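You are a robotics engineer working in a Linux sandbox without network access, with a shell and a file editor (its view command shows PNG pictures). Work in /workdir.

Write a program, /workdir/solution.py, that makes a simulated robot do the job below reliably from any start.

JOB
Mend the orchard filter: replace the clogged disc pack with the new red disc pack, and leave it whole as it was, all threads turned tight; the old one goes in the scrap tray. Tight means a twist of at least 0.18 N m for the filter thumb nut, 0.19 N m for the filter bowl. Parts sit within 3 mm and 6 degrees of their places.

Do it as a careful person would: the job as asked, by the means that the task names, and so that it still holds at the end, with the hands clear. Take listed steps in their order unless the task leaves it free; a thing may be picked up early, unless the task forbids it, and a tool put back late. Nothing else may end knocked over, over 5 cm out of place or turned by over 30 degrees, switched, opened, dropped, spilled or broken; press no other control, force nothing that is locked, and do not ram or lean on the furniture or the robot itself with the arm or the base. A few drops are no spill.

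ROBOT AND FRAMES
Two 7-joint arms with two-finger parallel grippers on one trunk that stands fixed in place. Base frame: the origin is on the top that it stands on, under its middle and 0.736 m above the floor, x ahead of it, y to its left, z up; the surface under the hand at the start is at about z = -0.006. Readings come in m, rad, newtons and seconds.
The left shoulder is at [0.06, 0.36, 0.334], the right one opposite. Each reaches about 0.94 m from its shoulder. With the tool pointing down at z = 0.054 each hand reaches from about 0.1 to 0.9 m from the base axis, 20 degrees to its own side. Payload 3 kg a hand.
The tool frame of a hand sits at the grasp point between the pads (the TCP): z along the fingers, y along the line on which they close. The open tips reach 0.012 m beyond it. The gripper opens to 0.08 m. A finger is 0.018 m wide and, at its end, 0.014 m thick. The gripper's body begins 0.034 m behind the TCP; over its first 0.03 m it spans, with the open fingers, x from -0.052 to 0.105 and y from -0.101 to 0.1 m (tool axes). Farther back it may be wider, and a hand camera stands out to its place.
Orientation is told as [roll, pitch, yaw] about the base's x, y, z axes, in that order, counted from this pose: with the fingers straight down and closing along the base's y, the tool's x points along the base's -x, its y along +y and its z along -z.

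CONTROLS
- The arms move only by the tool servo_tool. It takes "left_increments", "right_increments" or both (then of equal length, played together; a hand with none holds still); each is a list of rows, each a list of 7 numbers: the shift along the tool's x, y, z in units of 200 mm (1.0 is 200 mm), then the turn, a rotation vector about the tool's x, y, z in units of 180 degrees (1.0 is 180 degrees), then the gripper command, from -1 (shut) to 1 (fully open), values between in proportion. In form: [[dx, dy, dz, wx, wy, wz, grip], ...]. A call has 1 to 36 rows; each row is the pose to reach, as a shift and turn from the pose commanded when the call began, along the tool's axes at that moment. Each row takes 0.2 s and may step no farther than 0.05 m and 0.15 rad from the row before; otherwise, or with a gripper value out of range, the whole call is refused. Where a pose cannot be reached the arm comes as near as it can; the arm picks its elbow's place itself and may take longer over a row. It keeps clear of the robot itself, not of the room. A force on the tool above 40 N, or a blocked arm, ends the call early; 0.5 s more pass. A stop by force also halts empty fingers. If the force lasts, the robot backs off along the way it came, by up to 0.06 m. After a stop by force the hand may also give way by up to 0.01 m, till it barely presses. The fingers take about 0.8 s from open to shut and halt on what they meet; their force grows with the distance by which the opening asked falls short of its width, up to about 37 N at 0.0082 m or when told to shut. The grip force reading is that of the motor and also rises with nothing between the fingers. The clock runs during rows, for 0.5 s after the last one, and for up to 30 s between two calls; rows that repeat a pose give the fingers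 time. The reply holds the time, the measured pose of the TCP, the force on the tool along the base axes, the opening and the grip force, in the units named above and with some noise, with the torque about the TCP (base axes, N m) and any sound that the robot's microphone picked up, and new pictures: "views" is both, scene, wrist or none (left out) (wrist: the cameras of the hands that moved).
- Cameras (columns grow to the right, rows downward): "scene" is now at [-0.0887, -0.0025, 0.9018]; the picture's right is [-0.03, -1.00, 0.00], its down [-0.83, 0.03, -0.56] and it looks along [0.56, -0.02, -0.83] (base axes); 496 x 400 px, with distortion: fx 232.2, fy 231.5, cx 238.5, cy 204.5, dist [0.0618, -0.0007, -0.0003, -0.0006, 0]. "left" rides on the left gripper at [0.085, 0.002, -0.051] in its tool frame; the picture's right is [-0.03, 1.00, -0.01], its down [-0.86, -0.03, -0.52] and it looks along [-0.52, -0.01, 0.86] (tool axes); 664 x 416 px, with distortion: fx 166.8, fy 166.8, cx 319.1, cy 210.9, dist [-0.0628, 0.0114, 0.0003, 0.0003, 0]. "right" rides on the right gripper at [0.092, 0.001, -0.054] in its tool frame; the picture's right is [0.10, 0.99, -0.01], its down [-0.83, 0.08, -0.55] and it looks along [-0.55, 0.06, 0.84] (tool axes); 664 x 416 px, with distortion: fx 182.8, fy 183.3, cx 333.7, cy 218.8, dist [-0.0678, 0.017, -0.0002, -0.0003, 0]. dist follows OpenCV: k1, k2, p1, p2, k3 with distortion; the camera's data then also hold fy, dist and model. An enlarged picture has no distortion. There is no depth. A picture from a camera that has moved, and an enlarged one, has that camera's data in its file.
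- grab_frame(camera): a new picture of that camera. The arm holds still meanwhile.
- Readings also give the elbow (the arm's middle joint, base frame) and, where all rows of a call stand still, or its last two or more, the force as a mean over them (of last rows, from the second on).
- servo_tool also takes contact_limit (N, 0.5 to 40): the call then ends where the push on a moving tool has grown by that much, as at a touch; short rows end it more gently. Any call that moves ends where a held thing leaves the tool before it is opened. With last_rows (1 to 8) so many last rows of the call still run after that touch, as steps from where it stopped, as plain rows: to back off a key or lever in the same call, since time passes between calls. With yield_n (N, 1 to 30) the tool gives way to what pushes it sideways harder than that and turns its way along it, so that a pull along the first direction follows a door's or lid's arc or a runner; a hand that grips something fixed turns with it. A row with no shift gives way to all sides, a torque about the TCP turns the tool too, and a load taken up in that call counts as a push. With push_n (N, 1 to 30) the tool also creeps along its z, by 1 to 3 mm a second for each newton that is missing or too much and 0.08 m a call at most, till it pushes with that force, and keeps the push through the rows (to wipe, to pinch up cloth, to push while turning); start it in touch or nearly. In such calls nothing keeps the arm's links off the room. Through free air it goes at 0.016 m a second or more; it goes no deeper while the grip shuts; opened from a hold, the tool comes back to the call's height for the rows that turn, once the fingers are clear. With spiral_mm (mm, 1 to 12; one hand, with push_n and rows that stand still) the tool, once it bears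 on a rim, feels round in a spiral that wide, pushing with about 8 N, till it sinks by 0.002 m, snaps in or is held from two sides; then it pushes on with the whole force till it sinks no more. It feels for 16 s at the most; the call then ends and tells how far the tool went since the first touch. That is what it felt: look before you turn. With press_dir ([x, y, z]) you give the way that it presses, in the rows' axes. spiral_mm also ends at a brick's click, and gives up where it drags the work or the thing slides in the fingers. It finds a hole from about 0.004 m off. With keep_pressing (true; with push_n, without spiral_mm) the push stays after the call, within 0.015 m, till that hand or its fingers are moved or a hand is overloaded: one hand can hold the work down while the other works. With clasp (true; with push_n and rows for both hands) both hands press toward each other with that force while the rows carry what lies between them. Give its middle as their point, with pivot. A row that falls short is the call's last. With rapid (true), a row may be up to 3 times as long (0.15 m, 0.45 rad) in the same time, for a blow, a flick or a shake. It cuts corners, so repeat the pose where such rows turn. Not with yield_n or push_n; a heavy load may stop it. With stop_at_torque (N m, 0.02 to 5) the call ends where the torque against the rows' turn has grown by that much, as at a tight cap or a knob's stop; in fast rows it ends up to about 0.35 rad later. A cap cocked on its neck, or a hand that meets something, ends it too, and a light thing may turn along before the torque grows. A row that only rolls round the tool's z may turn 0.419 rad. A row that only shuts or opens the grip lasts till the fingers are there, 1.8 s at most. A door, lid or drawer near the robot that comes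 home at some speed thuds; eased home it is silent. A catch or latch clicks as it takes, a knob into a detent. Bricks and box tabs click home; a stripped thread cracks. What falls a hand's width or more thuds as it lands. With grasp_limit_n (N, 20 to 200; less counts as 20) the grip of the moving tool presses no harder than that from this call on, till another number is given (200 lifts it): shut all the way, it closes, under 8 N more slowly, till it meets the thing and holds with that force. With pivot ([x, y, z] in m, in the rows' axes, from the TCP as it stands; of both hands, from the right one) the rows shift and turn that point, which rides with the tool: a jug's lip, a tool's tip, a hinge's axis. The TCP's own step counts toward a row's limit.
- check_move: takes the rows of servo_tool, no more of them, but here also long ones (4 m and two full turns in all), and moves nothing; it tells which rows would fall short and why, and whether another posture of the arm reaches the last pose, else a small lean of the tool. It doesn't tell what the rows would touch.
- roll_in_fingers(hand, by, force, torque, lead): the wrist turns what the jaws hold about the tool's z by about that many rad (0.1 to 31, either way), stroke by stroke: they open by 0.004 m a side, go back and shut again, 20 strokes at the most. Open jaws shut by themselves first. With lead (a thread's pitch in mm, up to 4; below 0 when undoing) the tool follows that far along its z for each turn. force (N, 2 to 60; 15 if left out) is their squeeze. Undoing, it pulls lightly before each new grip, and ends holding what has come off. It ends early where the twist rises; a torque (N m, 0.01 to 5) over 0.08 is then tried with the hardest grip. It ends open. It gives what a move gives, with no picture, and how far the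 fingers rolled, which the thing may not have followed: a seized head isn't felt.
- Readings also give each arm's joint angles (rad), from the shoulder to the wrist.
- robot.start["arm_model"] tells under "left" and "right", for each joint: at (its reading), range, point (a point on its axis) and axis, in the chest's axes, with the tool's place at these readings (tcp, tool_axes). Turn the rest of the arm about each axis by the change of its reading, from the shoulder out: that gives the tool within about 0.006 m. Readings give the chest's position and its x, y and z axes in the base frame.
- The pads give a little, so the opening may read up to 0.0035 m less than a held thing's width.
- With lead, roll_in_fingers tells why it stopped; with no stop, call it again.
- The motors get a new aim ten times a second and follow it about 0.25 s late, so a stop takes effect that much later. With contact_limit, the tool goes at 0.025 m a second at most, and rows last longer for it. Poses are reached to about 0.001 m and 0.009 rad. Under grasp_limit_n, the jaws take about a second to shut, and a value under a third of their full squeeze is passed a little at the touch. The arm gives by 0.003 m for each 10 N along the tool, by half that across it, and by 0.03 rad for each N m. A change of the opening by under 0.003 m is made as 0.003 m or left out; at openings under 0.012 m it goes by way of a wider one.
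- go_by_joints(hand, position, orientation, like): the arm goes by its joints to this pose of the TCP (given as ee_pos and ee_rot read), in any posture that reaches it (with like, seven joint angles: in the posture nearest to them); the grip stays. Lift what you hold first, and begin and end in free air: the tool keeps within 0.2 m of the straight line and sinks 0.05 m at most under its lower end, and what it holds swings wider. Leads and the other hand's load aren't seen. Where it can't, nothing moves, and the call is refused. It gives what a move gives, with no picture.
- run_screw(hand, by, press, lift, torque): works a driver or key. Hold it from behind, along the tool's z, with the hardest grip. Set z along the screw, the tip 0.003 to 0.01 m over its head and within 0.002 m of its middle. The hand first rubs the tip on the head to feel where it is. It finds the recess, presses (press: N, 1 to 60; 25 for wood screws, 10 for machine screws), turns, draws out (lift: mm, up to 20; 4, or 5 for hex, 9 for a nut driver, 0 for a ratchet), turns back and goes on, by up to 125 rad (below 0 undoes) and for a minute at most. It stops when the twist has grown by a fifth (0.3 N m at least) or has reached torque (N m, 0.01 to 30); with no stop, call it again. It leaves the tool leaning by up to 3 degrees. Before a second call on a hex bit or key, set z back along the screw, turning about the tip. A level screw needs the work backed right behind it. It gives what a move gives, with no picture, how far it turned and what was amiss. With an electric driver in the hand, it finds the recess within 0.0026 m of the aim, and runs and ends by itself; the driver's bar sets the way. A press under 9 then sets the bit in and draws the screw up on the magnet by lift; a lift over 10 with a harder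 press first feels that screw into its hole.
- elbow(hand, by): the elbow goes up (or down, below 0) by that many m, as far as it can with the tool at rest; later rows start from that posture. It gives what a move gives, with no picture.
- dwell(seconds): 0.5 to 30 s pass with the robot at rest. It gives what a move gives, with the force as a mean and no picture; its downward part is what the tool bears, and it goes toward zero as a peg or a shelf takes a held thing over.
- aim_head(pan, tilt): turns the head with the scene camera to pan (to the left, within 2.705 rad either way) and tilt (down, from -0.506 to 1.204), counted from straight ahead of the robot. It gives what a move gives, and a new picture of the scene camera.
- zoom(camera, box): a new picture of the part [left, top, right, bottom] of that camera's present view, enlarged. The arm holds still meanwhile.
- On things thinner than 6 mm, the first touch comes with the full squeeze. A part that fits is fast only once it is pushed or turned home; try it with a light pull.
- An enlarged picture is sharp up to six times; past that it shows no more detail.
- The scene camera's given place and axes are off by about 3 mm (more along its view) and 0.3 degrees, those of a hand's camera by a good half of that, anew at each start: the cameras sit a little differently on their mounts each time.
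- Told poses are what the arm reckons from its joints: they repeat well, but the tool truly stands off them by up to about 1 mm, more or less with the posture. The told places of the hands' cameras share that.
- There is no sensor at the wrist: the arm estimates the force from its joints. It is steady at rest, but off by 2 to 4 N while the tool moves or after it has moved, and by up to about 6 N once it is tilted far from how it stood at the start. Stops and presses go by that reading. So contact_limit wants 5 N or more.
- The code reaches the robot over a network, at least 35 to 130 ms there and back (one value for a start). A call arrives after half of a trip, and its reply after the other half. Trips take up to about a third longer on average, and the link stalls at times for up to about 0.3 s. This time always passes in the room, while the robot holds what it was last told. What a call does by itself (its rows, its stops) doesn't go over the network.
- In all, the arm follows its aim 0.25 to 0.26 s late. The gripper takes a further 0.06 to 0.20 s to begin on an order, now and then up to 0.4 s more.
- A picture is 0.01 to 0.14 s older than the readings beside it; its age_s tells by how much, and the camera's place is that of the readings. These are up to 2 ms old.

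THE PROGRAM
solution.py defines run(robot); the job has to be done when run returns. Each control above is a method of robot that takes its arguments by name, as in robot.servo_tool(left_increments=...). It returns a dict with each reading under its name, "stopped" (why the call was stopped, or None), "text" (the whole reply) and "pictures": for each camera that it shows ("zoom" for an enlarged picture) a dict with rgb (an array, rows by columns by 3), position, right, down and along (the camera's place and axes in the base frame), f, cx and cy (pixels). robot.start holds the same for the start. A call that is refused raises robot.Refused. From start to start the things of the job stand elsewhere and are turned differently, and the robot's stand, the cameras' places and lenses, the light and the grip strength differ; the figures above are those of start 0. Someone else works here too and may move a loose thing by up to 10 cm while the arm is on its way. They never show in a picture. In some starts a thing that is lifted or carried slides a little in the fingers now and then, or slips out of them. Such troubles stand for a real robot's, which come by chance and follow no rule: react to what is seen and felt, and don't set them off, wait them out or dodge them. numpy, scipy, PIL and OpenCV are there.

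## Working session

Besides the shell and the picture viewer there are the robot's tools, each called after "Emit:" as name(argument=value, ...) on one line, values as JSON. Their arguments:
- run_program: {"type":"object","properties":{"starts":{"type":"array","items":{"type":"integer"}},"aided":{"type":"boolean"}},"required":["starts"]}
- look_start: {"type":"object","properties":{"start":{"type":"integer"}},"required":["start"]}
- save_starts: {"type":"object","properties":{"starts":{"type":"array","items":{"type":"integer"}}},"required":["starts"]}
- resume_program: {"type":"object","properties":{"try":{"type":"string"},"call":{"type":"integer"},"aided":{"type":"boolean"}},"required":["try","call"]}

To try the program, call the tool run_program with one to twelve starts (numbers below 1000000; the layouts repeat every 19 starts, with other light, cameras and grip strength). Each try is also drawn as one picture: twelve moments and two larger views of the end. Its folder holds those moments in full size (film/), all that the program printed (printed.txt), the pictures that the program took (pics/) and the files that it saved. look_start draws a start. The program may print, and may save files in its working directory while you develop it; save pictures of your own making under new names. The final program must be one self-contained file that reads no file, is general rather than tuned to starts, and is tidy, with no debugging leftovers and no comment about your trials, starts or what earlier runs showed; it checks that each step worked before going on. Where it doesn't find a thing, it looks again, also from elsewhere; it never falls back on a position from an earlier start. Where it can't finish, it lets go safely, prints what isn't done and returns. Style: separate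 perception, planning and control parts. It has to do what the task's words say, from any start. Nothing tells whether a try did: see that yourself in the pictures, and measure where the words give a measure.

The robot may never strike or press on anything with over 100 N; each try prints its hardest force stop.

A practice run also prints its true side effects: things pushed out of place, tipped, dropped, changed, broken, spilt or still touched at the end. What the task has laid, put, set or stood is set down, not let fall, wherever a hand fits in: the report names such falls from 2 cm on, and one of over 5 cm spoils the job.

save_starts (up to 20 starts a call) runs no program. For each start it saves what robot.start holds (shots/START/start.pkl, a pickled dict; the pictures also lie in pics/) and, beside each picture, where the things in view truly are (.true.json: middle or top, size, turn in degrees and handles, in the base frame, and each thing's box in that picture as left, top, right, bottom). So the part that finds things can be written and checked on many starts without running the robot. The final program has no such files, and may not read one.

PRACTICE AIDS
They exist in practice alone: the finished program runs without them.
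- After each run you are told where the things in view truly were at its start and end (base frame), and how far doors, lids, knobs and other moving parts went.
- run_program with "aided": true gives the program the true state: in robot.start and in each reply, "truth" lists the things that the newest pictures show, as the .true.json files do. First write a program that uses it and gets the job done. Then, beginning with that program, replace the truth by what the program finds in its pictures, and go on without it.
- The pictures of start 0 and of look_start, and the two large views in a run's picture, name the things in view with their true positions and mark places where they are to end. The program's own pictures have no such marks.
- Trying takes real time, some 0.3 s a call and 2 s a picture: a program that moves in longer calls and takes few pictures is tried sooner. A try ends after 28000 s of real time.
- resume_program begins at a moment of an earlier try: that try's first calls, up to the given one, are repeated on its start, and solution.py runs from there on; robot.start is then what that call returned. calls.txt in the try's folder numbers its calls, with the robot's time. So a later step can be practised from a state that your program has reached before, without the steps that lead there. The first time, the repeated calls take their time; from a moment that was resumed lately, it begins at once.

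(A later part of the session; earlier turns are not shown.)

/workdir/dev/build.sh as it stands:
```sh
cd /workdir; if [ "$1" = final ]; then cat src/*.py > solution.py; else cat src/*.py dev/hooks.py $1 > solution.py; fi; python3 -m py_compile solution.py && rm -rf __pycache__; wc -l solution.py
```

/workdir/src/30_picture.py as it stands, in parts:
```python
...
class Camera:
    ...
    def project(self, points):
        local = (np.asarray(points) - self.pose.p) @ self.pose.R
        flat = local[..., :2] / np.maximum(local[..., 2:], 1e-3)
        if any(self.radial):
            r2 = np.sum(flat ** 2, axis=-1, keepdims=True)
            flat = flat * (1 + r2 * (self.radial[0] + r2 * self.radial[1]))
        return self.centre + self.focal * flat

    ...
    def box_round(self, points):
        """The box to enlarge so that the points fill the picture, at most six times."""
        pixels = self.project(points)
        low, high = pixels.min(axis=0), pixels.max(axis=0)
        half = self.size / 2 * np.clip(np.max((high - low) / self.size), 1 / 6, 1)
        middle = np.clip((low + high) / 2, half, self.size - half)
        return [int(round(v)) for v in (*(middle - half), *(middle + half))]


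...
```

```bash
cd /workdir && cat src/50_plan.py src/70_control.py
```

```text
# ==================================================================================================
# Planning
#
# The fingers always close along a level line, so a yaw and a tilt tell how the tool is turned.
# A positive tilt raises the hand camera and swings the palm away from over the fingertips.
# ==================================================================================================

FINGERS_DOWN = np.diag([-1.0, 1.0, -1.0])
SHOULDER = np.array([0.06, -0.36, 0.334])
SIDE_TILT = 42 * DEGREE         # lets the spindle pass between the palm and the camera
VIEW_TILT = 30 * DEGREE         # makes the hand camera look straight down
WRIST_RANGE = (-3.45, 1.9)      # of the last joint, short of its stops
WIDE_OPEN = 0.08
PLAY = 0.016                    # by which the fingers open wider than a part
MARGINS = (0.005, 0.015, 0.03, 0.045)
YAWS = np.arange(0, 360, 15) * DEGREE

HAND = np.vstack([box_skin(*extent, 0.025) for extent in (
    ((-0.022, 0.022), (-0.102, 0.102), (-0.10, -0.033)),
    ((-0.055, -0.02), (-0.04, 0.04), (-0.08, -0.042)),
    ((0.02, 0.118), (-0.025, 0.025), (-0.095, -0.046)),
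    ((-0.048, 0.048), (-0.048, 0.048), (-0.27, -0.11)))])


def tool_pose(place, yaw, tilt):
    return Pose(place, turn(yaw * UP) @ turn(tilt * Y) @ FINGERS_DOWN)


def yaw_of(tool):
    """The tool's yaw, counted so that the wrist can turn from any yaw straight to any other."""
    middle = bearing(tool.p - SHOULDER) - np.mean(WRIST_RANGE)
    return middle + math.remainder(bearing(tool.R[:, 1]) - math.pi / 2 - middle, 2 * math.pi)


def tilt_of(tool):
    return math.atan2(tool.R[2, 0], -tool.R[2, 2])


def tilt_in(hold):
    """The tool's tilt at which a part that is held so stands upright."""
    return math.atan2(hold.axis[0], -hold.axis[2])


def glide(start, end, step=0.04):
    """Poses that lead from start to end, close enough together to be the rows of a move."""
    first, last = (np.array([*tool.p, yaw_of(tool), tilt_of(tool)]) for tool in (start, end))
    change = last - first
    count = math.ceil(max(np.linalg.norm(change[:3]) / step, np.linalg.norm(change[3:]) / 0.125, 0.1))
    return [tool_pose(v[:3], *v[3:]) for v in np.linspace(first, last, count + 1)[1:]]


def fingers(opening):
    """Points over both fingers, in the tool's frame."""
    finger = np.vstack([box_skin((-0.009, 0.009), (0, 0.014), (-0.008, 0.012), 0.02),
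                        box_skin((-0.011, 0.011), (0.008, 0.027), (-0.033, -0.015), 0.025)])
    return np.vstack([(finger + opening / 2 * Y) * [1, side, 1] for side in (-1, 1)])


def corners_of(thing, pose):
    return pose @ np.vstack([corners.reshape(-1, 3) for corners in thing.bulk])


def arm_at(tools):
    """For each tool pose roughly: points over the wrist and forearm, and how awkward it is (0 to 1)."""
    p, R = np.array([tool.p for tool in tools]), np.array([tool.R for tool in tools])
    along = R[:, :, 2]
    flange = p - 0.207 * along
    elbow = SHOULDER + 0.35 * (flange - SHOULDER) * [1, 1, 0] + 0.25 * UP
    hinge = unit(np.cross(along, elbow - flange))
    inward = np.cross(hinge, along)
    wrist = flange + 0.088 * inward
    forearm = unit(elbow - wrist)
    centres = np.stack([wrist + 0.06 * hinge, wrist - 0.06 * hinge, wrist + 0.1 * forearm + 0.04 * hinge,
                        wrist + 0.1 * forearm - 0.04 * hinge, wrist + 0.2 * forearm], axis=1)
    roll = np.arctan2(np.sum(R[:, :, 0] * hinge, axis=1), np.sum(R[:, :, 0] * inward, axis=1))
    roll = (roll - np.mean(WRIST_RANGE) + math.pi) % (2 * math.pi) - math.pi
    bend = np.arccos(-np.sum(forearm * along, axis=1))
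    strains = [np.abs(roll) / 2.5, np.abs(np.linalg.norm(wrist - SHOULDER, axis=1) - 0.48) / 0.21,
               np.abs(bend - 1.3) / 1.1]
    return around(centres[:, :, None], 0.065).reshape(len(tools), -1, 3), np.max(strains, axis=0)


class Bench:
    """Where everything stands, and what room that leaves the arm."""

    def __init__(self):
        self.places = {}        # the pose of each thing that is known and not on the spindle
        self.stack = [CLOGGED, YELLOW, BLUE, COLLAR, NUT, BOWL]
        self.clutter = np.zeros(GRID.shape[:2])
        self.on_table = np.zeros(GRID.shape[:2], bool)

    @property
    def table(self):
        return self.places[HEAD].p[2] if HEAD in self.places else 0.0

    def seat_height(self, part):
        """How high over the table the part stands in the filter: in the stack, or else on top of it."""
        below = itertools.takewhile(lambda other: other is not part, self.stack)
        return BOWL_SEAT if part is BOWL else STACK_SEAT + sum(other.foot + other.top for other in below)

    def seat(self, part):
        return Pose(self.places[HEAD].p + (self.seat_height(part) + part.foot) * UP)

    def tilt_for(self, part):
        """The tilt that the hand needs to hold the part at its seat."""
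        over_tcp = SPINDLE_TIP - (self.seat_height(part) + part.foot + part.grip)
        return SIDE_TILT if over_tcp > 0.028 else 0.0

    def everything(self):
        if HEAD not in self.places:
            return self.places
        return {**self.places, SPINDLE: self.places[HEAD], **{part: self.seat(part) for part in self.stack}}

    def relief(self, without=(), margin=0.0):
        """For each cell, the height of the highest thing within the margin."""
        heights = (self.table + self.clutter).astype(np.float32)
        for thing, pose in self.everything().items():
            for corners in [] if thing in without else thing.bulk:
                covered = filled(heights.shape, np.dstack(cells_of(pose @ corners)[::-1]))
                heights[covered] = np.maximum(heights[covered], (pose @ corners)[..., 2].max())
        width = 2 * round(margin / CELL) + 1
        return cv2.dilate(heights, cv2.getStructuringElement(cv2.MORPH_ELLIPSE, (width, width)))

    def gaps(self, tools, extra, without, margins):
        """For each margin and tool pose, the least height of the arm over what is under it."""
        body = np.vstack([HAND, extra])
        points = np.concatenate([[tool @ body for tool in tools], arm_at(tools)[0]], axis=1)
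        cells = cells_of(points)
        return np.array([np.min(points[..., 2] - self.relief(without, margin)[cells], axis=1)
                         for margin in margins])

    def ranked(self, tools, opening, without=(), costs=0.0):
        """Those of the tool poses that the arm has room for, the best first."""
        room = np.sum(self.gaps(tools, fingers(opening), without, MARGINS) > 0, axis=0)
        strain = arm_at(tools)[1]
        costs = costs + 2 * strain ** 3 + 6 * 0.4 ** room
        return [tools[k] for k in np.argsort(costs) if room[k] and strain[k] < 1]

    def route(self, start, end, extra, without=()):
        """Poses that lead up from start, over everything between and down to end."""
        low = max(start.p[2], end.p[2])
        across = glide(start.at_height(low), end.at_height(low), 0.02)
        high = low + max(0.0, 0.025 - self.gaps(across, extra, without, [0.025]).min())
        stops = [start, start.at_height(high), end.at_height(high), end]
        return [tool for a, b in zip(stops, stops[1:]) for tool in glide(a, b)]

    def grips(self, part, pose, tilt):
        """Tool poses for taking the part, such that it stands upright at that tilt of the tool."""
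        if pose.lean < 5 * DEGREE:
            pose, ways = Pose(pose.p), [(yaw, tilt) for yaw in YAWS]
        else:
            lean, way = math.acos(pose.axis[2]), bearing(pose.axis)
            ways = [(way, tilt + lean), (way + math.pi, tilt - lean)]
        place = pose @ (part.grip * UP)
        place[2] = max(place[2], self.table + 0.014 + 0.006 * math.sin(abs(tilt)))
        without = [SPINDLE, *self.stack] if part in self.stack else [part]
        return self.ranked([tool_pose(place, *way) for way in ways], part.width + PLAY, without)

    def views(self, place, extra):
        """Tool poses from which the hand camera looks down on the place."""
        tools = [tool_pose(place + 0.1 * UP + 0.05 * heading(yaw), yaw, VIEW_TILT) for yaw in YAWS]
        lifts = np.maximum(0, 0.03 - self.gaps(tools, extra, (), [0.03])[0])
        return self.ranked([tool.shifted(lift * UP) for tool, lift in zip(tools, lifts)], WIDE_OPEN,
                           costs=10 * lifts)

    def fittings(self, part, hold):
        """Tool poses that hold the part at its seat in the filter."""
        foot = self.seat(part).p - part.foot * UP
        return self.ranked([setting(part, hold, yaw, tilt_in(hold)).shifted(foot) for yaw in YAWS],
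                           part.width + PLAY, [SPINDLE, *self.stack])

    def parkings(self, part, hold):
        """Tool poses that stand the part on a free spot of the table, out of the way of the work."""
        free = depth_in(self.relief() < self.table + 0.001)
        edge = depth_in(self.on_table)
        costs = 3 * apart(GRID, self.places[HEAD].p) + 15 * np.maximum(0, 0.09 - edge)
        for thing, pose in self.places.items():
            if thing is not BOARD:
                berth = 0.27 if BOWL in (part, thing) else 0.1
                costs += 20 * np.maximum(0, berth - apart(GRID, pose.p))
        girth = apart(corners_of(part, Pose()), 0).max()
        costs = np.where((free > girth + 0.022) & (edge > girth + 0.025), costs, np.inf)[::4, ::4].ravel()
        best = [k for k in np.argsort(costs)[:120] if np.isfinite(costs[k])]
        return self._settings(part, hold, GRID[::4, ::4].reshape(-1, 3)[best] + self.table * UP, costs[best])

    def scrappings(self, part, hold):
        """Tool poses that set the part down in the tray."""
        offsets = lattice((2, 1, 0), 1) * [0.014, 0.012, 0]
        return self._settings(part, hold, self.places[TRAY] @ (offsets + TRAY_FLOOR * UP),
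                              40 * apart(offsets, 0))

    def _settings(self, part, hold, spots, costs):
        """Tool poses that set the part on the spots: flat if there is room, else on its rim."""
        tools = []
        for slant in (0,) if part is BOWL else (0, 8, 16, 24):
            tilt = tilt_in(hold) - math.copysign(slant * DEGREE, tilt_in(hold))
            ways = [setting(part, hold, yaw, tilt) for yaw in YAWS[::2]]
            tools += self.ranked([way.shifted(spot) for spot in spots for way in ways],
                                 part.width + PLAY, costs=np.repeat(costs, len(ways)))
            if len(tools) > 100:
                break
        return tools


def setting(part, hold, yaw, tilt):
    """The tool pose that puts the held part over the origin, with its lowest point at height 0."""
    tool = tool_pose(np.zeros(3), yaw, tilt)
    foot = tool @ hold @ (-part.foot * UP)
    return tool.shifted(-np.array([*foot[:2], corners_of(part, tool @ hold)[:, 2].min()]))


def squared_up(tool, part, pose):
    """The tool pose, turned so far that the fingers meet two flats of the upright part."""
    flat = 2 * math.pi / part.sides
    off = math.remainder(bearing(pose.R[:, 0]) + flat / 2 - bearing(tool.R[:, 1]), flat)
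    return Pose(tool.p, turn(off * UP) @ tool.R)


# ==================================================================================================
# Control
# ==================================================================================================

TOUCH = 6           # N, at which a careful move ends
TIGHT = 0.35        # N m, well over what the threads ask for, since the torque is only estimated
HOVER = 0.05
ATTEMPTS = 5
ASIDE = tool_pose([0.40, -0.60, 0.42], 0, 0)
IDLE = tool_pose([0.06, 0.72, 0.45], math.pi / 2, 0)


class Trouble(Exception):
    """A step has not worked out."""


class Arm:
    """Moves one arm and keeps its latest readings."""

    def __init__(self, robot, side):
        self.robot, self.side = robot, side
        self.reply = robot.start
        self.aim = self.pose        # the pose last commanded
        self.opening = WIDE_OPEN    # the opening last commanded

    def reading(self, name):
        return self.reply[f"{self.side}_{name}"]

    @property
    def pose(self):
        turned = Rotation.from_euler("xyz", self.reading("ee_rot")).as_matrix()
        return Pose(self.reading("ee_pos"), turned @ FINGERS_DOWN)

    @property
    def wrist(self):
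        return self.reading("joint angles")[6]

    def _rows(self, steps):
        grip = 2 * self.opening / WIDE_OPEN - 1
        rows = [[*shift / 0.2, *rotation / math.pi, grip] for shift, rotation in steps]
        return {f"{self.side}_increments": np.array(rows).tolist()}

    def _play(self, steps, **options):
        """Plays steps from the aim, and tells whether they all ran."""
        self.reply = self.robot.servo_tool(**self._rows(steps), **options)
        shift, rotation = steps[-1]
        self.aim = self.aim @ Pose(shift, turn(rotation))
        missed = np.linalg.norm(self.aim.step_to(self.pose), axis=1) > (0.008, 0.04)
        if self.reply["stopped"] or missed.any():
            self.aim = self.pose
            return False
        return True

    def follow(self, path, **options):
        """Moves through the poses, and tells whether it got to the end."""
        return all(self._play([self.aim.step_to(tool) for tool in path[k:k + 22]], **options)
                   for k in range(0, len(path), 22))

    def can_follow(self, path):
        stride = math.ceil(len(path) / 36)
        rows = self._rows(self.aim.step_to(tool) for tool in path[::-stride][::-1])
        return f"{self.side} hand would fall short" not in self.robot.check_move(**rows)

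    def move(self, tool, step=0.02):
        if not self.follow(glide(self.aim, tool, step)):
            raise Trouble("the arm was held up")

    def rise(self, height):
        self.move(self.aim.shifted(height * UP))

    def feel_to(self, z, limit=TOUCH):
        """Moves straight up or down to that height, and tells whether a touch ended it sooner."""
        goal = self.aim.at_height(z)
        near = goal.shifted(np.clip(self.aim.p[2] - z, 0, 0.01) * UP)
        path = glide(self.aim, near, 0.005) + glide(near, goal, 0.002)
        return not self.follow(path, contact_limit=limit)

    def centre(self, place, point=(0, 0, 0)):
        """Works off the arm's slack until a point in the tool's frame is right over the place."""
        for gain in (1.0, 0.6, 0.5, 0.5):
            error = (place - self.pose @ point) * [1, 1, 0]
            if np.linalg.norm(error) < 0.00035:
                break
            self.move(self.aim.shifted(gain * error))

    def roll(self, angle, pitch=0.0, **options):
        """Turns about the tool's z, following a thread, and tells whether it got to the end."""
        angles = np.linspace(0, angle, math.ceil(abs(angle) / 0.4 + 0.01) + 1)[1:]
        return self._play([(a * pitch / (2 * math.pi) * UP, a * UP) for a in angles], **options)

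    def tighten(self, pitch):
        """Turns what is between the fingers on, and tells whether it took the full torque."""
        self.reply = self.robot.roll_in_fingers(hand=self.side, by=2.5, torque=TIGHT, lead=1000 * pitch)
        self.aim, self.opening = self.pose, self.reading("grip_width")
        return "torque asked for" in (self.reply["stopped"] or "")

    def open_to(self, opening):
        self.opening = opening
        self.rest()

    def rest(self):
        self._play([(0 * UP, 0 * UP)])

    def holds(self, part):
        return self.opening == 0 and abs(self.reading("grip_width") - part.width + 0.001) < 0.004


class Eyes:
    """Takes enlarged pictures and makes up for the cameras' being off their told places."""

    def __init__(self, robot, arm):
        self.robot, self.arm = robot, arm
        self.scene_camera = Camera(robot.start["pictures"]["scene"])
        self.hand_camera = Camera(robot.start["pictures"][arm.side])
        self.hand_camera.pose = arm.pose.inverse() @ self.hand_camera.pose
        self.mount = self.hand_camera.pose      # where the hand camera truly sits on the tool
        self.scene_error = np.zeros(3)

    def from_head(self, points):
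        reply = self.robot.zoom(camera="scene", box=self.scene_camera.box_round(points))
        picture = Picture(reply["pictures"]["zoom"])
        picture.pose = picture.pose.shifted(-self.scene_error)
        return picture

    def from_hand(self, points):
        self.arm.rest()
        box = self.hand_camera.box_round(self.arm.pose.inverse() @ points)
        picture = Picture(self.robot.zoom(camera=self.arm.side, box=box)["pictures"]["zoom"])
        picture.pose = self.arm.pose @ self.mount
        return picture

    def calibrate(self):
        """Finds out where the hand camera sits by a look at the open fingers."""
        picture = self.from_hand(self.arm.pose @ block(rectangle(0.02, 0.115), -0.01, 0.012))
        pads = find_pads(picture, self.arm.pose)
        if pads is not None:
            self.mount = pads.inverse() @ self.mount
        return pads is not None
```

```bash
cd /workdir && cat src/80_job.py dev/hooks.py
```

```text
class Job:
    """The steps of the repair. Each checks its outcome and raises Trouble where that is wrong."""

    def __init__(self, robot):
        self.robot = robot
        self.arm = Arm(robot, "right")
        self.eyes = Eyes(robot, self.arm)
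        self.bench = Bench()
        self.load = None        # the part in the fingers
        self.hold = None        # its pose in the tool's frame

    def steps(self):
        """The whole job, as a series of: what is to be done, how, and with which part."""
        yield "find the filter", self.get_ready
        taken_off = []
        while CLOGGED in self.bench.stack:
            part = self.bench.stack[-1]
            if part is CLOGGED:
                yield "put the clogged pack in the tray", lambda: self.remove(part, self.scrap)
            else:
                yield f"take the {part.name} off", lambda: self.remove(part, self.park)
                taken_off.append(part)
        for part in (RED, *reversed(taken_off)):
            yield f"fit the {part.name}", lambda: self.install(part)

    def persist(self, step):
        """Does the step, trying anew after a trouble."""
        for left in reversed(range(ATTEMPTS)):
            try:
                return step()
            except (Trouble, self.robot.Refused) as trouble:
                if not left:
                    raise
                print(f"Trying again: {trouble}.")
                if self.load and not self.arm.holds(self.load):
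                    self.load = None
                if not self.load:
                    self.let_go()

    # ---- getting about ----

    def burden(self):
        """Points over the fingers and what they hold, in the tool's frame."""
        if self.load:
            return np.vstack([fingers(self.load.width), corners_of(self.load, self.hold)])
        return fingers(self.arm.opening)

    def approach(self, tools, lift=0.0):
        """Goes to that height over the first of the tool poses that the arm reaches; returns the pose."""
        tried = []
        for tool in tools:
            if len(tried) < 40 and not any(similar(tool, other) for other in tried):
                tried.append(tool)
                path = self.bench.route(self.arm.aim, tool.shifted(lift * UP), self.burden())
                if self.arm.can_follow(path + glide(path[-1], tool)):
                    if not self.arm.follow(path):
                        raise Trouble(self.arm.reply["stopped"] or "the arm fell short")
                    return tool
        raise Trouble("the arm has no room to get there")

    def grasp(self, part, pose, tool):
        """Comes down on the part from over it and shuts the fingers."""
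        self.arm.move(tool.at_height(self.arm.aim.p[2]))
        if self.arm.feel_to(tool.p[2], 1.5 * TOUCH) and self.arm.pose.p[2] > tool.p[2] + 0.002:
            raise Trouble(f"something is in the way of the fingers at the {part.name}")
        self.arm.centre(tool.p)
        hold = self.arm.pose.inverse() @ pose
        self.shut_on(part)
        return Pose(hold.p * [1, 0, 1], hold.R)

    def shut_on(self, part):
        self.arm.open_to(0)
        if not self.arm.holds(part):
            raise Trouble(f"the fingers missed the {part.name}")

    def let_go(self):
        """Opens the fingers and lifts them clear."""
        if self.arm.opening == 0:
            self.arm.open_to(min(WIDE_OPEN, self.arm.reading("grip_width") + PLAY))
        self.load = None
        self.arm.rise(HOVER)

    # ---- looking ----

    def survey(self):
        """Looks over the table with the arm out of the way, and notes where things stand."""
        self.approach([ASIDE])
        overview = Overview(self.eyes.from_head(rectangle(0.83, 1.02) + [0.465, -0.09, 0]), self.bench.table)
        places = self.bench.places
        for thing in (HEAD, BOARD, TRAY):
            pose = overview.find_flat(thing)
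            if pose is not None and (thing not in places or apart(pose.p, places[thing].p) > 0.008):
                places[thing] = pose
            if thing in places:
                overview.explain(thing, places[thing])
        if HEAD not in places:
            raise Trouble("the filter is not to be seen")
        if RED not in places and RED not in self.bench.stack and self.load is not RED:
            for spot in overview.spots_like(RED, 1):
                places[RED] = Pose(spot)
        for thing, pose in self.bench.everything().items():
            overview.explain(thing, pose)
        self.bench.clutter, self.bench.on_table = overview.clutter(), overview.on_table
        return overview

    def look_at(self, part, pose, reach):
        """A picture from the hand of the part, were it within reach of that pose."""
        return self.eyes.from_hand(around(corners_of(part, pose)[:, None], reach).reshape(-1, 3))

    def see_seated(self, part, reach=0.009):
        """The pose of a part on the spindle that the hand is over."""
        seat = self.bench.seat(part)
        pose = find_upright(self.eyes.from_hand(around(seat.p, 0.024 + reach)), part, seat.p, reach)
        if pose is None:
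            self.survey()
            raise Trouble(f"the {part.name} is not to be seen on the filter")
        return pose

    def see_load(self):
        """Measures how the part sits in the fingers."""
        picture = self.look_at(self.load, self.arm.pose @ self.hold, 0.012)
        hold = find_held(picture, self.load, self.arm.pose, self.hold)
        if hold is None or not self.arm.holds(self.load):
            raise Trouble(f"the {self.load.name} does not sit well in the fingers")
        self.hold = hold

    def locate(self, part):
        """Finds a loose part: where it was last seen, or else wherever its colour shows."""
        def guesses():
            if part in self.bench.places:
                yield self.bench.places[part].p
                del self.bench.places[part]
            yield from self.survey().spots_like(part)

        for guess in guesses():
            self.approach(self.bench.views(guess, self.burden()))
            pose = find_loose(self.look_at(part, Pose(guess), 0.03), part, guess)
            if pose is not None:
                self.bench.places[part] = pose
                return pose
        raise Trouble(f"the {part.name} is not to be found")

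    # ---- the steps ----

    def get_ready(self):
        """Parks the idle arm, surveys the table and trues both cameras up at the filter."""
        idle = Arm(self.robot, "left")
        idle.rest()
        shift, rotation = idle.aim.step_to(IDLE)
        idle.follow([idle.aim @ Pose(k * shift, turn(k * rotation)) for k in np.linspace(0.04, 1, 25)])
        self.arm.open_to(WIDE_OPEN)
        self.survey()
        self.approach(self.bench.grips(BOWL, self.bench.seat(BOWL), 0), HOVER)
        if not self.eyes.calibrate():
            raise Trouble("the hand camera does not show the fingers")
        error = self.bench.seat(BOWL).p - self.see_seated(BOWL, reach=0.024).p
        self.eyes.scene_error += error * [1, 1, 0]
        self.bench.places = {HEAD: self.bench.places[HEAD].shifted(-error)}
        self.survey()

    def remove(self, part, put_away):
        if part in self.bench.stack:
            self.take_off(part)
        elif self.load is not part:
            self.pick_up(part)
        put_away(part)

    def install(self, part):
        if part in self.bench.stack:
            self.take_off(part)
        tilt = self.bench.tilt_for(part)
        for _ in range(3):
            if self.load is not part:
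                self.pick_up(part, tilt)
            if abs(tilt_in(self.hold) - tilt) < 8 * DEGREE:
                return self.put_on(part)
            self.park(part)
        raise Trouble(f"the hand gets no good hold of the {part.name}")

    def take_off(self, part):
        """Takes the topmost part off the filter and lifts it clear of the spindle."""
        self.arm.open_to(part.width + PLAY)
        seat = self.bench.seat(part)
        tool = self.approach(self.bench.grips(part, seat, self.bench.tilt_for(part)), self.clear_of(part, 0.0))
        pose = self.see_seated(part)
        if part.pitch or apart(pose.p, seat.p) > 0.003:
            self.bench.places[HEAD] = self.bench.places[HEAD].shifted((pose.p - seat.p) * [1, 1, 0])
        if part is COLLAR:
            self.bench.places[HEAD] = self.bench.places[HEAD].shifted((pose.p - seat.p) * UP)
            packs = around(self.bench.seat(self.bench.stack[1]).p, 0.05)
            self.bench.stack[:3] = read_packs(self.eyes.from_hand(packs), self.bench.places[HEAD])
        tool = Pose(pose @ (part.grip * UP), tool.R)
        self.hold = self.grasp(part, pose, squared_up(tool, part, pose) if part.pitch else tool)
        if part.pitch:
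            self.unscrew(part)
        self.load = self.bench.stack.pop()
        if self.arm.feel_to(tool.p[2] + self.clear_of(part, 0.0), 2 * TOUCH):
            raise Trouble(f"the {part.name} did not come up freely")

    def clear_of(self, part, gap):
        """The lift from its seat that leaves a part well over the spindle and the nut."""
        return max(HOVER, SPINDLE_TIP + 0.015 + gap - self.bench.seat_height(part))

    def regrip(self, part, wrist):
        """Lets go, turns the wrist by whole flats of the part as far as to that angle, and grips anew."""
        flat = 2 * math.pi / part.sides
        self.arm.open_to(part.width + 0.01)
        self.arm.roll(flat * math.trunc((wrist - self.arm.wrist) / flat))
        self.shut_on(part)

    def unscrew(self, part):
        """Turns the part back, stroke by stroke, until it follows a light pull."""
        start = self.arm.aim.p[2]
        while self.arm.aim.p[2] < start + 1.5 * THREAD_LENGTH:
            if not self.arm.roll(WRIST_RANGE[0] - self.arm.wrist, part.pitch):
                raise Trouble(f"the {part.name} does not turn")
            before = self.arm.aim
            if before.p[2] > self.bench.seat(part).p[2] + part.grip + 0.5 * THREAD_LENGTH:
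                if not self.arm.feel_to(before.p[2] + 0.007):
                    return
                self.arm.move(before)
            self.regrip(part, WRIST_RANGE[1])
        raise Trouble(f"the {part.name} does not come off")

    def screw_on(self, part):
        """Turns the part on, stroke by stroke, until it seats, and then tightens it."""
        lowest = self.arm.aim.p[2] - 1.5 * THREAD_LENGTH
        while self.arm.aim.p[2] > lowest:
            free = self.arm.roll(WRIST_RANGE[1] - self.arm.wrist, part.pitch, stop_at_torque=0.25)
            self.regrip(part, WRIST_RANGE[0] if free else np.mean(WRIST_RANGE))
            if not free:
                if self.arm.tighten(part.pitch):
                    return
                self.regrip(part, WRIST_RANGE[0])
        raise Trouble(f"the {part.name} does not get tight")

    def pick_up(self, part, tilt=0.0):
        """Picks a loose part up; with that tilt if there is room, or else as it can be had."""
        self.arm.open_to(part.width + PLAY)
        pose = self.locate(part)
        tools = [tool for choice in (tilt, 0, 62 * DEGREE) for tool in self.bench.grips(part, pose, choice)]
        tool = self.approach(tools, HOVER)
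        seen = find_loose(self.look_at(part, pose, 0.012), part, pose.p)
        if seen is None:
            raise Trouble(f"the {part.name} has been moved")
        tool = tool.shifted(seen.p - pose.p)
        self.bench.places[part] = seen
        self.hold = self.grasp(part, seen, squared_up(tool, part, seen) if part.pitch else tool)
        self.load = part
        del self.bench.places[part]
        self.arm.rise(HOVER)
        self.see_load()

    def set_down(self, part, tool):
        """Lowers the part from over that tool pose until it stands, and lets go of it."""
        if not self.arm.feel_to(tool.p[2] - 0.008) or self.arm.pose.p[2] > tool.p[2] + 0.01:
            self.arm.rise(HOVER)
            self.survey()
            raise Trouble(f"the {part.name} found no footing")
        if not self.arm.holds(part):
            raise Trouble(f"the {part.name} slipped out")
        self.bench.places[part] = self.arm.pose @ self.hold
        self.let_go()

    def park(self, part):
        self.see_load()
        self.set_down(part, self.approach(self.bench.parkings(part, self.hold), 0.04))

    def scrap(self, part):
        self.see_load()
        self.set_down(part, self.approach(self.bench.scrappings(part, self.hold), HOVER))

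    def put_on(self, part):
        """Threads the held part onto the spindle, seats it and sees that it sits right."""
        tool = self.approach(self.bench.fittings(part, self.hold), self.clear_of(part, 0.02))
        if part.pitch:
            self.arm.roll(WRIST_RANGE[0] + 0.2 - self.arm.wrist)
        self.see_load()
        seat = self.bench.seat(part)
        foot = seat.p - part.foot * UP
        tool = setting(part, self.hold, yaw_of(self.arm.aim), tilt_in(self.hold)).shifted(foot)
        self.arm.move(tool.at_height(self.arm.aim.p[2]))
        self.arm.move(tool.shifted((SPINDLE_TIP + 0.008 - self.bench.seat_height(part)) * UP), 0.008)
        self.arm.centre(foot, self.hold @ (-part.foot * UP))
        rest = tool.p[2] + (THREAD_LENGTH if part.pitch else 0)
        self.arm.feel_to(rest - 0.005)
        if self.arm.pose.p[2] > rest + 0.0025:
            raise Trouble(f"the {part.name} caught on its way down")
        self.bench.stack.append(part)
        self.load = None
        if part.pitch:
            self.screw_on(part)
        self.let_go()
        if np.linalg.norm(self.see_seated(part).p - seat.p) > 0.0025:
            raise Trouble(f"the {part.name} is not down on its seat")

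    def finish(self):
        """Puts down whatever is in the fingers and takes the hand away."""
        if self.load:
            self.park(self.load)
        self.let_go()
        self.approach([ASIDE])


def similar(a, b):
    return np.all(np.linalg.norm(a.step_to(b), axis=1) < (0.02, 0.2))


def run(robot):
    job = Job(robot)
    for what, step in job.steps():
        try:
            job.persist(step)
        except (Trouble, robot.Refused) as trouble:
            print(f"The filter is not mended: could not {what}, since {trouble}.")
            break
    else:
        print("The filter is mended, and the clogged pack is in the tray.")
    job.persist(job.finish)


# ---------------- dev hooks ----------------
import pickle, time, traceback, os
np.set_printoptions(precision=1,suppress=True,linewidth=220)
_LOG=open('dev.log','w'); _N=[0]; _TR={}; _CL=[0.0]; _SUP=[]
def log(*a): print(f'[{_N[0]} {_CL[0]:.0f}]',*a,file=_LOG,flush=True)
class _Proxy:
    def __init__(s,r): s.r=r; s.start=r.start; s.Refused=r.Refused
    def __getattr__(s,n):
        f=getattr(s.r,n)
        def g(**k):
            r=f(**k); _N[0]+=1; _CL[0]=r.get('clock',_CL[0])
            if r.get('pictures'):
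                _TR.clear(); t=r.get('truth') or []
                for o in (t['things'] if isinstance(t,dict) else t): _TR[o['name']]=o
            ex=[l for l in r['text'].split('\n') if not l.startswith(('left_','right_','chest','head pan','clock','left joints','right joints','stops so far','truth')) and 'times; it has' not in l]
            if n=='check_move':
                if 'fall short' in r['text']: log('   check:',r['text'][28:150])
            elif n!='zoom' and (ex or r['stopped']):
                log('   ',n,'|'.join(ex)[:200].replace('the force on the tool changed by as much as was asked; the commanded pose now lies on the row\'s line, as far along as the tool got','TOUCH'),'z %.1f'%(1000*r['right_ee_pos'][2]),'F',np.array(r['right_wrist_force']),'Tz',r['right_torque'][2],'w',r['right_grip_width'])
            return r
        return g
_NAME={'collar':'filter collar','thumb nut':'filter thumb nut','bowl':'filter bowl'}
def _true(part):
    o=_TR.get(_NAME.get(part.name,part.name))
    if o is None: return None,None
    return np.array(o['centre']),o['tilt']
def _err(part,pose):
    c,t=_true(part)
    if c is None or pose is None: return ''
    return f'ERR {1000*(pose@((part.top-part.foot)/2*UP)-c)} lean {pose.lean/DEGREE:.1f}/{t}'
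_search=search
def search(*a,**k):
    f=_search(*a,**k); _SUP.append(round(f.support,2)); return f
def _enc(x):
    if isinstance(x,Picture): return ('pic',dict(rgb=x.rgb.astype(np.uint8),position=x.pose.p,right=x.pose.R[:,0],down=x.pose.R[:,1],along=x.pose.R[:,2],f=x.focal[0],cx=x.centre[0],cy=x.centre[1]))
    if isinstance(x,Thing): return ('thing',x.name)
    if isinstance(x,Pose): return ('pose',(x.p,x.R))
    if isinstance(x,(tuple,list)): return ('list',[_enc(y) for y in x])
    return ('raw',x)
def _wrap_find(name):
    f=globals()[name]
    def g(*a):
        _SUP.clear(); t=time.process_time(); r=f(*a); t=time.process_time()-t
        pickle.dump((name,[_enc(x) for x in a],_enc(r),dict(_TR)),open(f'f{_N[0]:03d}_{name}.pkl','wb'))
        part=next((x for x in a if isinstance(x,Thing)),None); info=''
        if r is None: info='NONE'
        elif name=='find_held': info=f'hold {1000*r.p} tilt {tilt_in(r)/DEGREE:.1f} (was {1000*a[3].p} {tilt_in(a[3])/DEGREE:.1f}) '+_err(part,a[2]@r)
        elif name=='find_pads': info=1000*r.p
        elif name=='read_packs': info=[p.name for p in r]
        elif name=='find_spindle': info=f'off {1000*(r-a[1])}'+(f" ERR {1000*(r-_TR['filter head']['centre'])[:2]}" if 'filter head' in _TR else '')
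        elif isinstance(part,Part): info=f'off {1000*(r.p-getattr(a[2],"p",a[2]))} lean {r.lean/DEGREE:.1f} '+_err(part,r)
        else: info=1000*r.p
        log('  ',name,part.name if part else '',_SUP,info,f'{t:.1f}s'); return r
    globals()[name]=g
for _n in [n for n in list(globals()) if n.startswith('find_') or n=='read_packs']: _wrap_find(_n)
def _wrap(cls,name):
    f=getattr(cls,name)
    def g(s,*a,**k):
        if name!='approach': log(name,*[x.name for x in a if isinstance(x,Thing)])
        try: r=f(s,*a,**k)
        except Trouble as e:
            if not hasattr(e,'seen'): e.seen=1; log('TROUBLE',e)
            raise
        if name=='approach': log('   at',np.round(1000*r.p),'yaw %.0f tilt %.0f'%(yaw_of(r)/DEGREE,tilt_of(r)/DEGREE),'gaps',np.round(1000*s.bench.gaps([r],np.zeros((0,3)),[SPINDLE,*s.bench.stack],MARGINS)[:,0]) if HEAD in s.bench.places else '','q',np.array(s.arm.reading('joint angles')))
        return r
    setattr(cls,name,g)
for _n in ('get_ready','survey','approach','remove','install','take_off','pick_up','park','scrap','put_on','screw_on','unscrew','finish'): _wrap(Job,_n)
_run=run
def run(robot):
    try: _run(_Proxy(robot))
    except Exception: log(traceback.format_exc()); print('CRASH',traceback.format_exc()[-300:])
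```

```bash
cd /workdir; sh dev/build.sh
```

```text
1314 solution.py
```

Emit:
run_program(starts=[1,2,3,5], aided=true)

```text
start 1: the program ran to its end; ended at 19 s after 10 calls; force stops 0; side effects: none; picture: runs/015_start1/film.png
truly, at the start (base frame, m): filter head middle [0.49, -0.037, 0.078], turned 129.0 degrees; red disc pack middle [0.525, -0.292, 0.018], turned 100.0 degrees; yellow disc pack middle [0.49, -0.037, 0.1], turned 129.0 degrees; blue disc pack middle [0.49, -0.037, 0.122], turned 129.0 degrees; filter collar middle [0.49, -0.037, 0.138], turned 129.0 degrees; filter thumb nut middle [0.49, -0.037, 0.153], turned -101.0 degrees; filter bowl middle [0.49, -0.037, 0.127], turned -21.0 degrees; clogged disc pack middle [0.49, -0.037, 0.078], turned 129.0 degrees; filter scrap top [0.405, 0.178, 0.003], turned 92.0 degrees; filter spares board middle [0.536, -0.327, 0.008], turned 107.0 degrees
truly, at the end (base frame, m): filter head middle [0.49, -0.037, 0.078], turned 129.0 degrees; red disc pack middle [0.525, -0.292, 0.018], turned 100.0 degrees; yellow disc pack middle [0.49, -0.037, 0.1], turned 129.0 degrees; blue disc pack middle [0.49, -0.037, 0.122], turned 129.0 degrees; filter collar middle [0.49, -0.037, 0.138], turned 129.0 degrees; filter thumb nut middle [0.49, -0.037, 0.153], turned -101.0 degrees; filter bowl middle [0.49, -0.037, 0.127], turned -21.0 degrees; clogged disc pack middle [0.49, -0.037, 0.078], turned 129.0 degrees; filter scrap top [0.405, 0.178, 0.003], turned 92.0 degrees; orchard filter leaflet middle [0.205, -0.05, 0.132], turned 94.0 degrees; scrap tray middle [0.405, 0.178, 0.014], turned 92.0 degrees; filter spares board middle [0.536, -0.327, 0.008], turned 107.0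 degrees
CRASH  line 909, in from_hand
    box = self.hand_camera.box_round(self.arm.pose.inverse() @ points)
  File "solution.py", line 290, in box_round
    return [int(round(v)) for v in (*(middle - half), *(middle + half))]
                ~~~~~^^^
TypeError: type numpy.ndarray doesn't define __round__ method

start 2: the program ran to its end; ended at 19 s after 10 calls; force stops 0; side effects: none; picture: runs/015_start2/film.png
truly, at the start (base frame, m): filter head middle [0.519, -0.046, 0.077], turned 117.0 degrees; red disc pack middle [0.526, -0.272, 0.016], turned 106.0 degrees; yellow disc pack middle [0.519, -0.046, 0.1], turned 117.0 degrees; blue disc pack middle [0.519, -0.046, 0.122], turned 117.0 degrees; filter collar middle [0.519, -0.046, 0.138], turned 117.0 degrees; filter thumb nut middle [0.519, -0.046, 0.15], turned 117.0 degrees; filter bowl middle [0.519, -0.046, 0.125], turned -150.0 degrees; clogged disc pack middle [0.519, -0.046, 0.078], turned 117.0 degrees; filter scrap top [0.485, 0.227, 0.003], turned 108.0 degrees; scrap tray middle [0.485, 0.227, 0.014], turned 108.0 degrees
truly, at the end (base frame, m): filter head middle [0.519, -0.046, 0.077], turned 117.0 degrees; red disc pack middle [0.526, -0.272, 0.016], turned 106.0 degrees; yellow disc pack middle [0.519, -0.046, 0.1], turned 117.0 degrees; blue disc pack middle [0.519, -0.046, 0.122], turned 117.0 degrees; filter collar middle [0.519, -0.046, 0.138], turned 117.0 degrees; filter thumb nut middle [0.519, -0.046, 0.15], turned 117.0 degrees; filter bowl middle [0.519, -0.046, 0.125], turned -150.0 degrees; clogged disc pack middle [0.519, -0.046, 0.078], turned 117.0 degrees; filter scrap top [0.485, 0.227, 0.003], turned 108.0 degrees; filter spares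 board middle [0.44, -0.263, 0.008], turned 44.0 degrees; orchard filter leaflet middle [0.203, 0.03, 0.131], turned 109.0 degrees; scrap tray middle [0.485, 0.227, 0.014], turned 108.0 degrees
CRASH  line 909, in from_hand
    box = self.hand_camera.box_round(self.arm.pose.inverse() @ points)
  File "solution.py", line 290, in box_round
    return [int(round(v)) for v in (*(middle - half), *(middle + half))]
                ~~~~~^^^
TypeError: type numpy.ndarray doesn't define __round__ method

start 3: the program ran to its end; ended at 19 s after 10 calls; force stops 0; side effects: none; picture: runs/015_start3/film.png
truly, at the start (base frame, m): filter head middle [0.317, -0.025, 0.07], turned 134.0 degrees; red disc pack middle [0.471, -0.182, 0.003], turned 134.0 degrees; yellow disc pack middle [0.317, -0.025, 0.093], turned 134.0 degrees; blue disc pack middle [0.317, -0.025, 0.115], turned 134.0 degrees; filter collar middle [0.317, -0.025, 0.131], turned 134.0 degrees; filter thumb nut middle [0.317, -0.025, 0.145], turned -74.0 degrees; filter bowl middle [0.317, -0.025, 0.117], turned 134.0 degrees; clogged disc pack middle [0.317, -0.025, 0.071], turned 134.0 degrees; filter scrap top [0.177, 0.25, -0.004], turned 125.0 degrees; filter spares board middle [0.556, -0.139, 0.001], turned 148.0 degrees
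truly, at the end (base frame, m): filter head middle [0.317, -0.025, 0.07], turned 134.0 degrees; red disc pack middle [0.471, -0.182, 0.003], turned 134.0 degrees; yellow disc pack middle [0.317, -0.025, 0.093], turned 134.0 degrees; blue disc pack middle [0.317, -0.025, 0.115], turned 134.0 degrees; filter collar middle [0.317, -0.025, 0.131], turned 134.0 degrees; filter thumb nut middle [0.317, -0.025, 0.145], turned -74.0 degrees; filter bowl middle [0.317, -0.025, 0.117], turned 134.0 degrees; clogged disc pack middle [0.317, -0.025, 0.071], turned 134.0 degrees; filter scrap top [0.177, 0.25, -0.004], turned 125.0 degrees; orchard filter leaflet middle [0.197, -0.221, 0.124], turned 132.0 degrees; filter spares board middle [0.556, -0.139, 0.001], turned 148.0 degrees; scrap tray middle [0.177, 0.25, 0.007], turned 125.0 degrees
CRASH  line 909, in from_hand
    box = self.hand_camera.box_round(self.arm.pose.inverse() @ points)
  File "solution.py", line 290, in box_round
    return [int(round(v)) for v in (*(middle - half), *(middle + half))]
                ~~~~~^^^
TypeError: type numpy.ndarray doesn't define __round__ method

start 5: the program ran to its end; ended at 18 s after 10 calls; force stops 0; side effects: none; picture: runs/015_start5/film.png
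truly, at the start (base frame, m): filter head middle [0.564, -0.106, 0.076], turned 100.0 degrees; red disc pack middle [0.602, -0.323, 0.017], turned 100.0 degrees; yellow disc pack middle [0.564, -0.106, 0.099], turned 100.0 degrees; blue disc pack middle [0.564, -0.106, 0.121], turned 100.0 degrees; filter collar middle [0.564, -0.106, 0.137], turned 100.0 degrees; filter thumb nut middle [0.564, -0.106, 0.152], turned -41.0 degrees; filter bowl middle [0.564, -0.106, 0.126], turned 84.0 degrees; clogged disc pack middle [0.564, -0.106, 0.077], turned 100.0 degrees; filter scrap top [0.489, 0.185, 0.002], turned 99.0 degrees; filter spares board middle [0.58, -0.386, 0.007], turned 72.0 degrees; scrap tray middle [0.489, 0.185, 0.013], turned 99.0 degrees
truly, at the end (base frame, m): filter head middle [0.564, -0.106, 0.076], turned 100.0 degrees; red disc pack middle [0.602, -0.323, 0.017], turned 100.0 degrees; yellow disc pack middle [0.564, -0.106, 0.099], turned 100.0 degrees; blue disc pack middle [0.564, -0.106, 0.121], turned 100.0 degrees; filter collar middle [0.564, -0.106, 0.137], turned 100.0 degrees; filter thumb nut middle [0.564, -0.106, 0.152], turned -41.0 degrees; filter bowl middle [0.564, -0.106, 0.126], turned 84.0 degrees; clogged disc pack middle [0.564, -0.106, 0.077], turned 100.0 degrees; filter scrap top [0.489, 0.185, 0.002], turned 99.0 degrees; orchard filter leaflet middle [0.239, -0.102, 0.13], turned 106.0 degrees; filter spares board middle [0.58, -0.386, 0.007], turned 72.0 degrees; scrap tray middle [0.489, 0.185, 0.013], turned 99.0 degrees
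CRASH  line 909, in from_hand
    box = self.hand_camera.box_round(self.arm.pose.inverse() @ points)
  File "solution.py", line 290, in box_round
    return [int(round(v)) for v in (*(middle - half), *(middle + half))]
                ~~~~~^^^
TypeError: type numpy.ndarray doesn't define __round__ method
```

```bash
cd /workdir && sed -i 's/        pixels = self.project(points)\n        low/X/' src/30_picture.py && python3 - <<'E'
import re
p='src/30_picture.py'; s=open(p).read()
s=s.replace("""        pixels = self.project(points)
        low, high""","""        pixels = self.project(points).reshape(-1, 2)
        low, high""")
open(p,'w').write(s)
E
cat runs/015_start1/dev.log | head -30; sh dev/build.sh
```

```text
[0 0] get_ready
[4 8] survey
[6 11]    at [ 400. -600.  420.] yaw 0 tilt 0 gaps  q [-0.2 -0.5 -0.4  2.3 -0.2  1.3 -0.5]
[9 18]    at [496. -33. 192.] yaw 45 tilt 0 gaps [159. 159. 159. 159.] q [ 0.3  0.1  0.3  2.2 -0.   0.8 -0.1]
[10 19] Traceback (most recent call last):
  File "solution.py", line 1313, in run
    try: _run(_Proxy(robot))
         ~~~~^^^^^^^^^^^^^^^
  File "solution.py", line 1235, in run
    job.persist(step)
    ~~~~~~~~~~~^^^^^^
  File "solution.py", line 952, in persist
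    return step()
  File "solution.py", line 1303, in g
    try: r=f(s,*a,**k)
           ~^^^^^^^^^^
  File "solution.py", line 1076, in get_ready
    if not self.eyes.calibrate():
           ~~~~~~~~~~~~~~~~~~~^^
  File "solution.py", line 916, in calibrate
    picture = self.from_hand(self.arm.pose @ block(rectangle(0.02, 0.115), -0.01, 0.012))
  File "solution.py", line 909, in from_hand
    box = self.hand_camera.box_round(self.arm.pose.inverse() @ points)
  File "solution.py", line 290, in box_round
    return [int(round(v)) for v in (*(middle - half), *(middle + half))]
                ~~~~~^^^
TypeError: type numpy.ndarray doesn't define __round__ method

1314 solution.py
```

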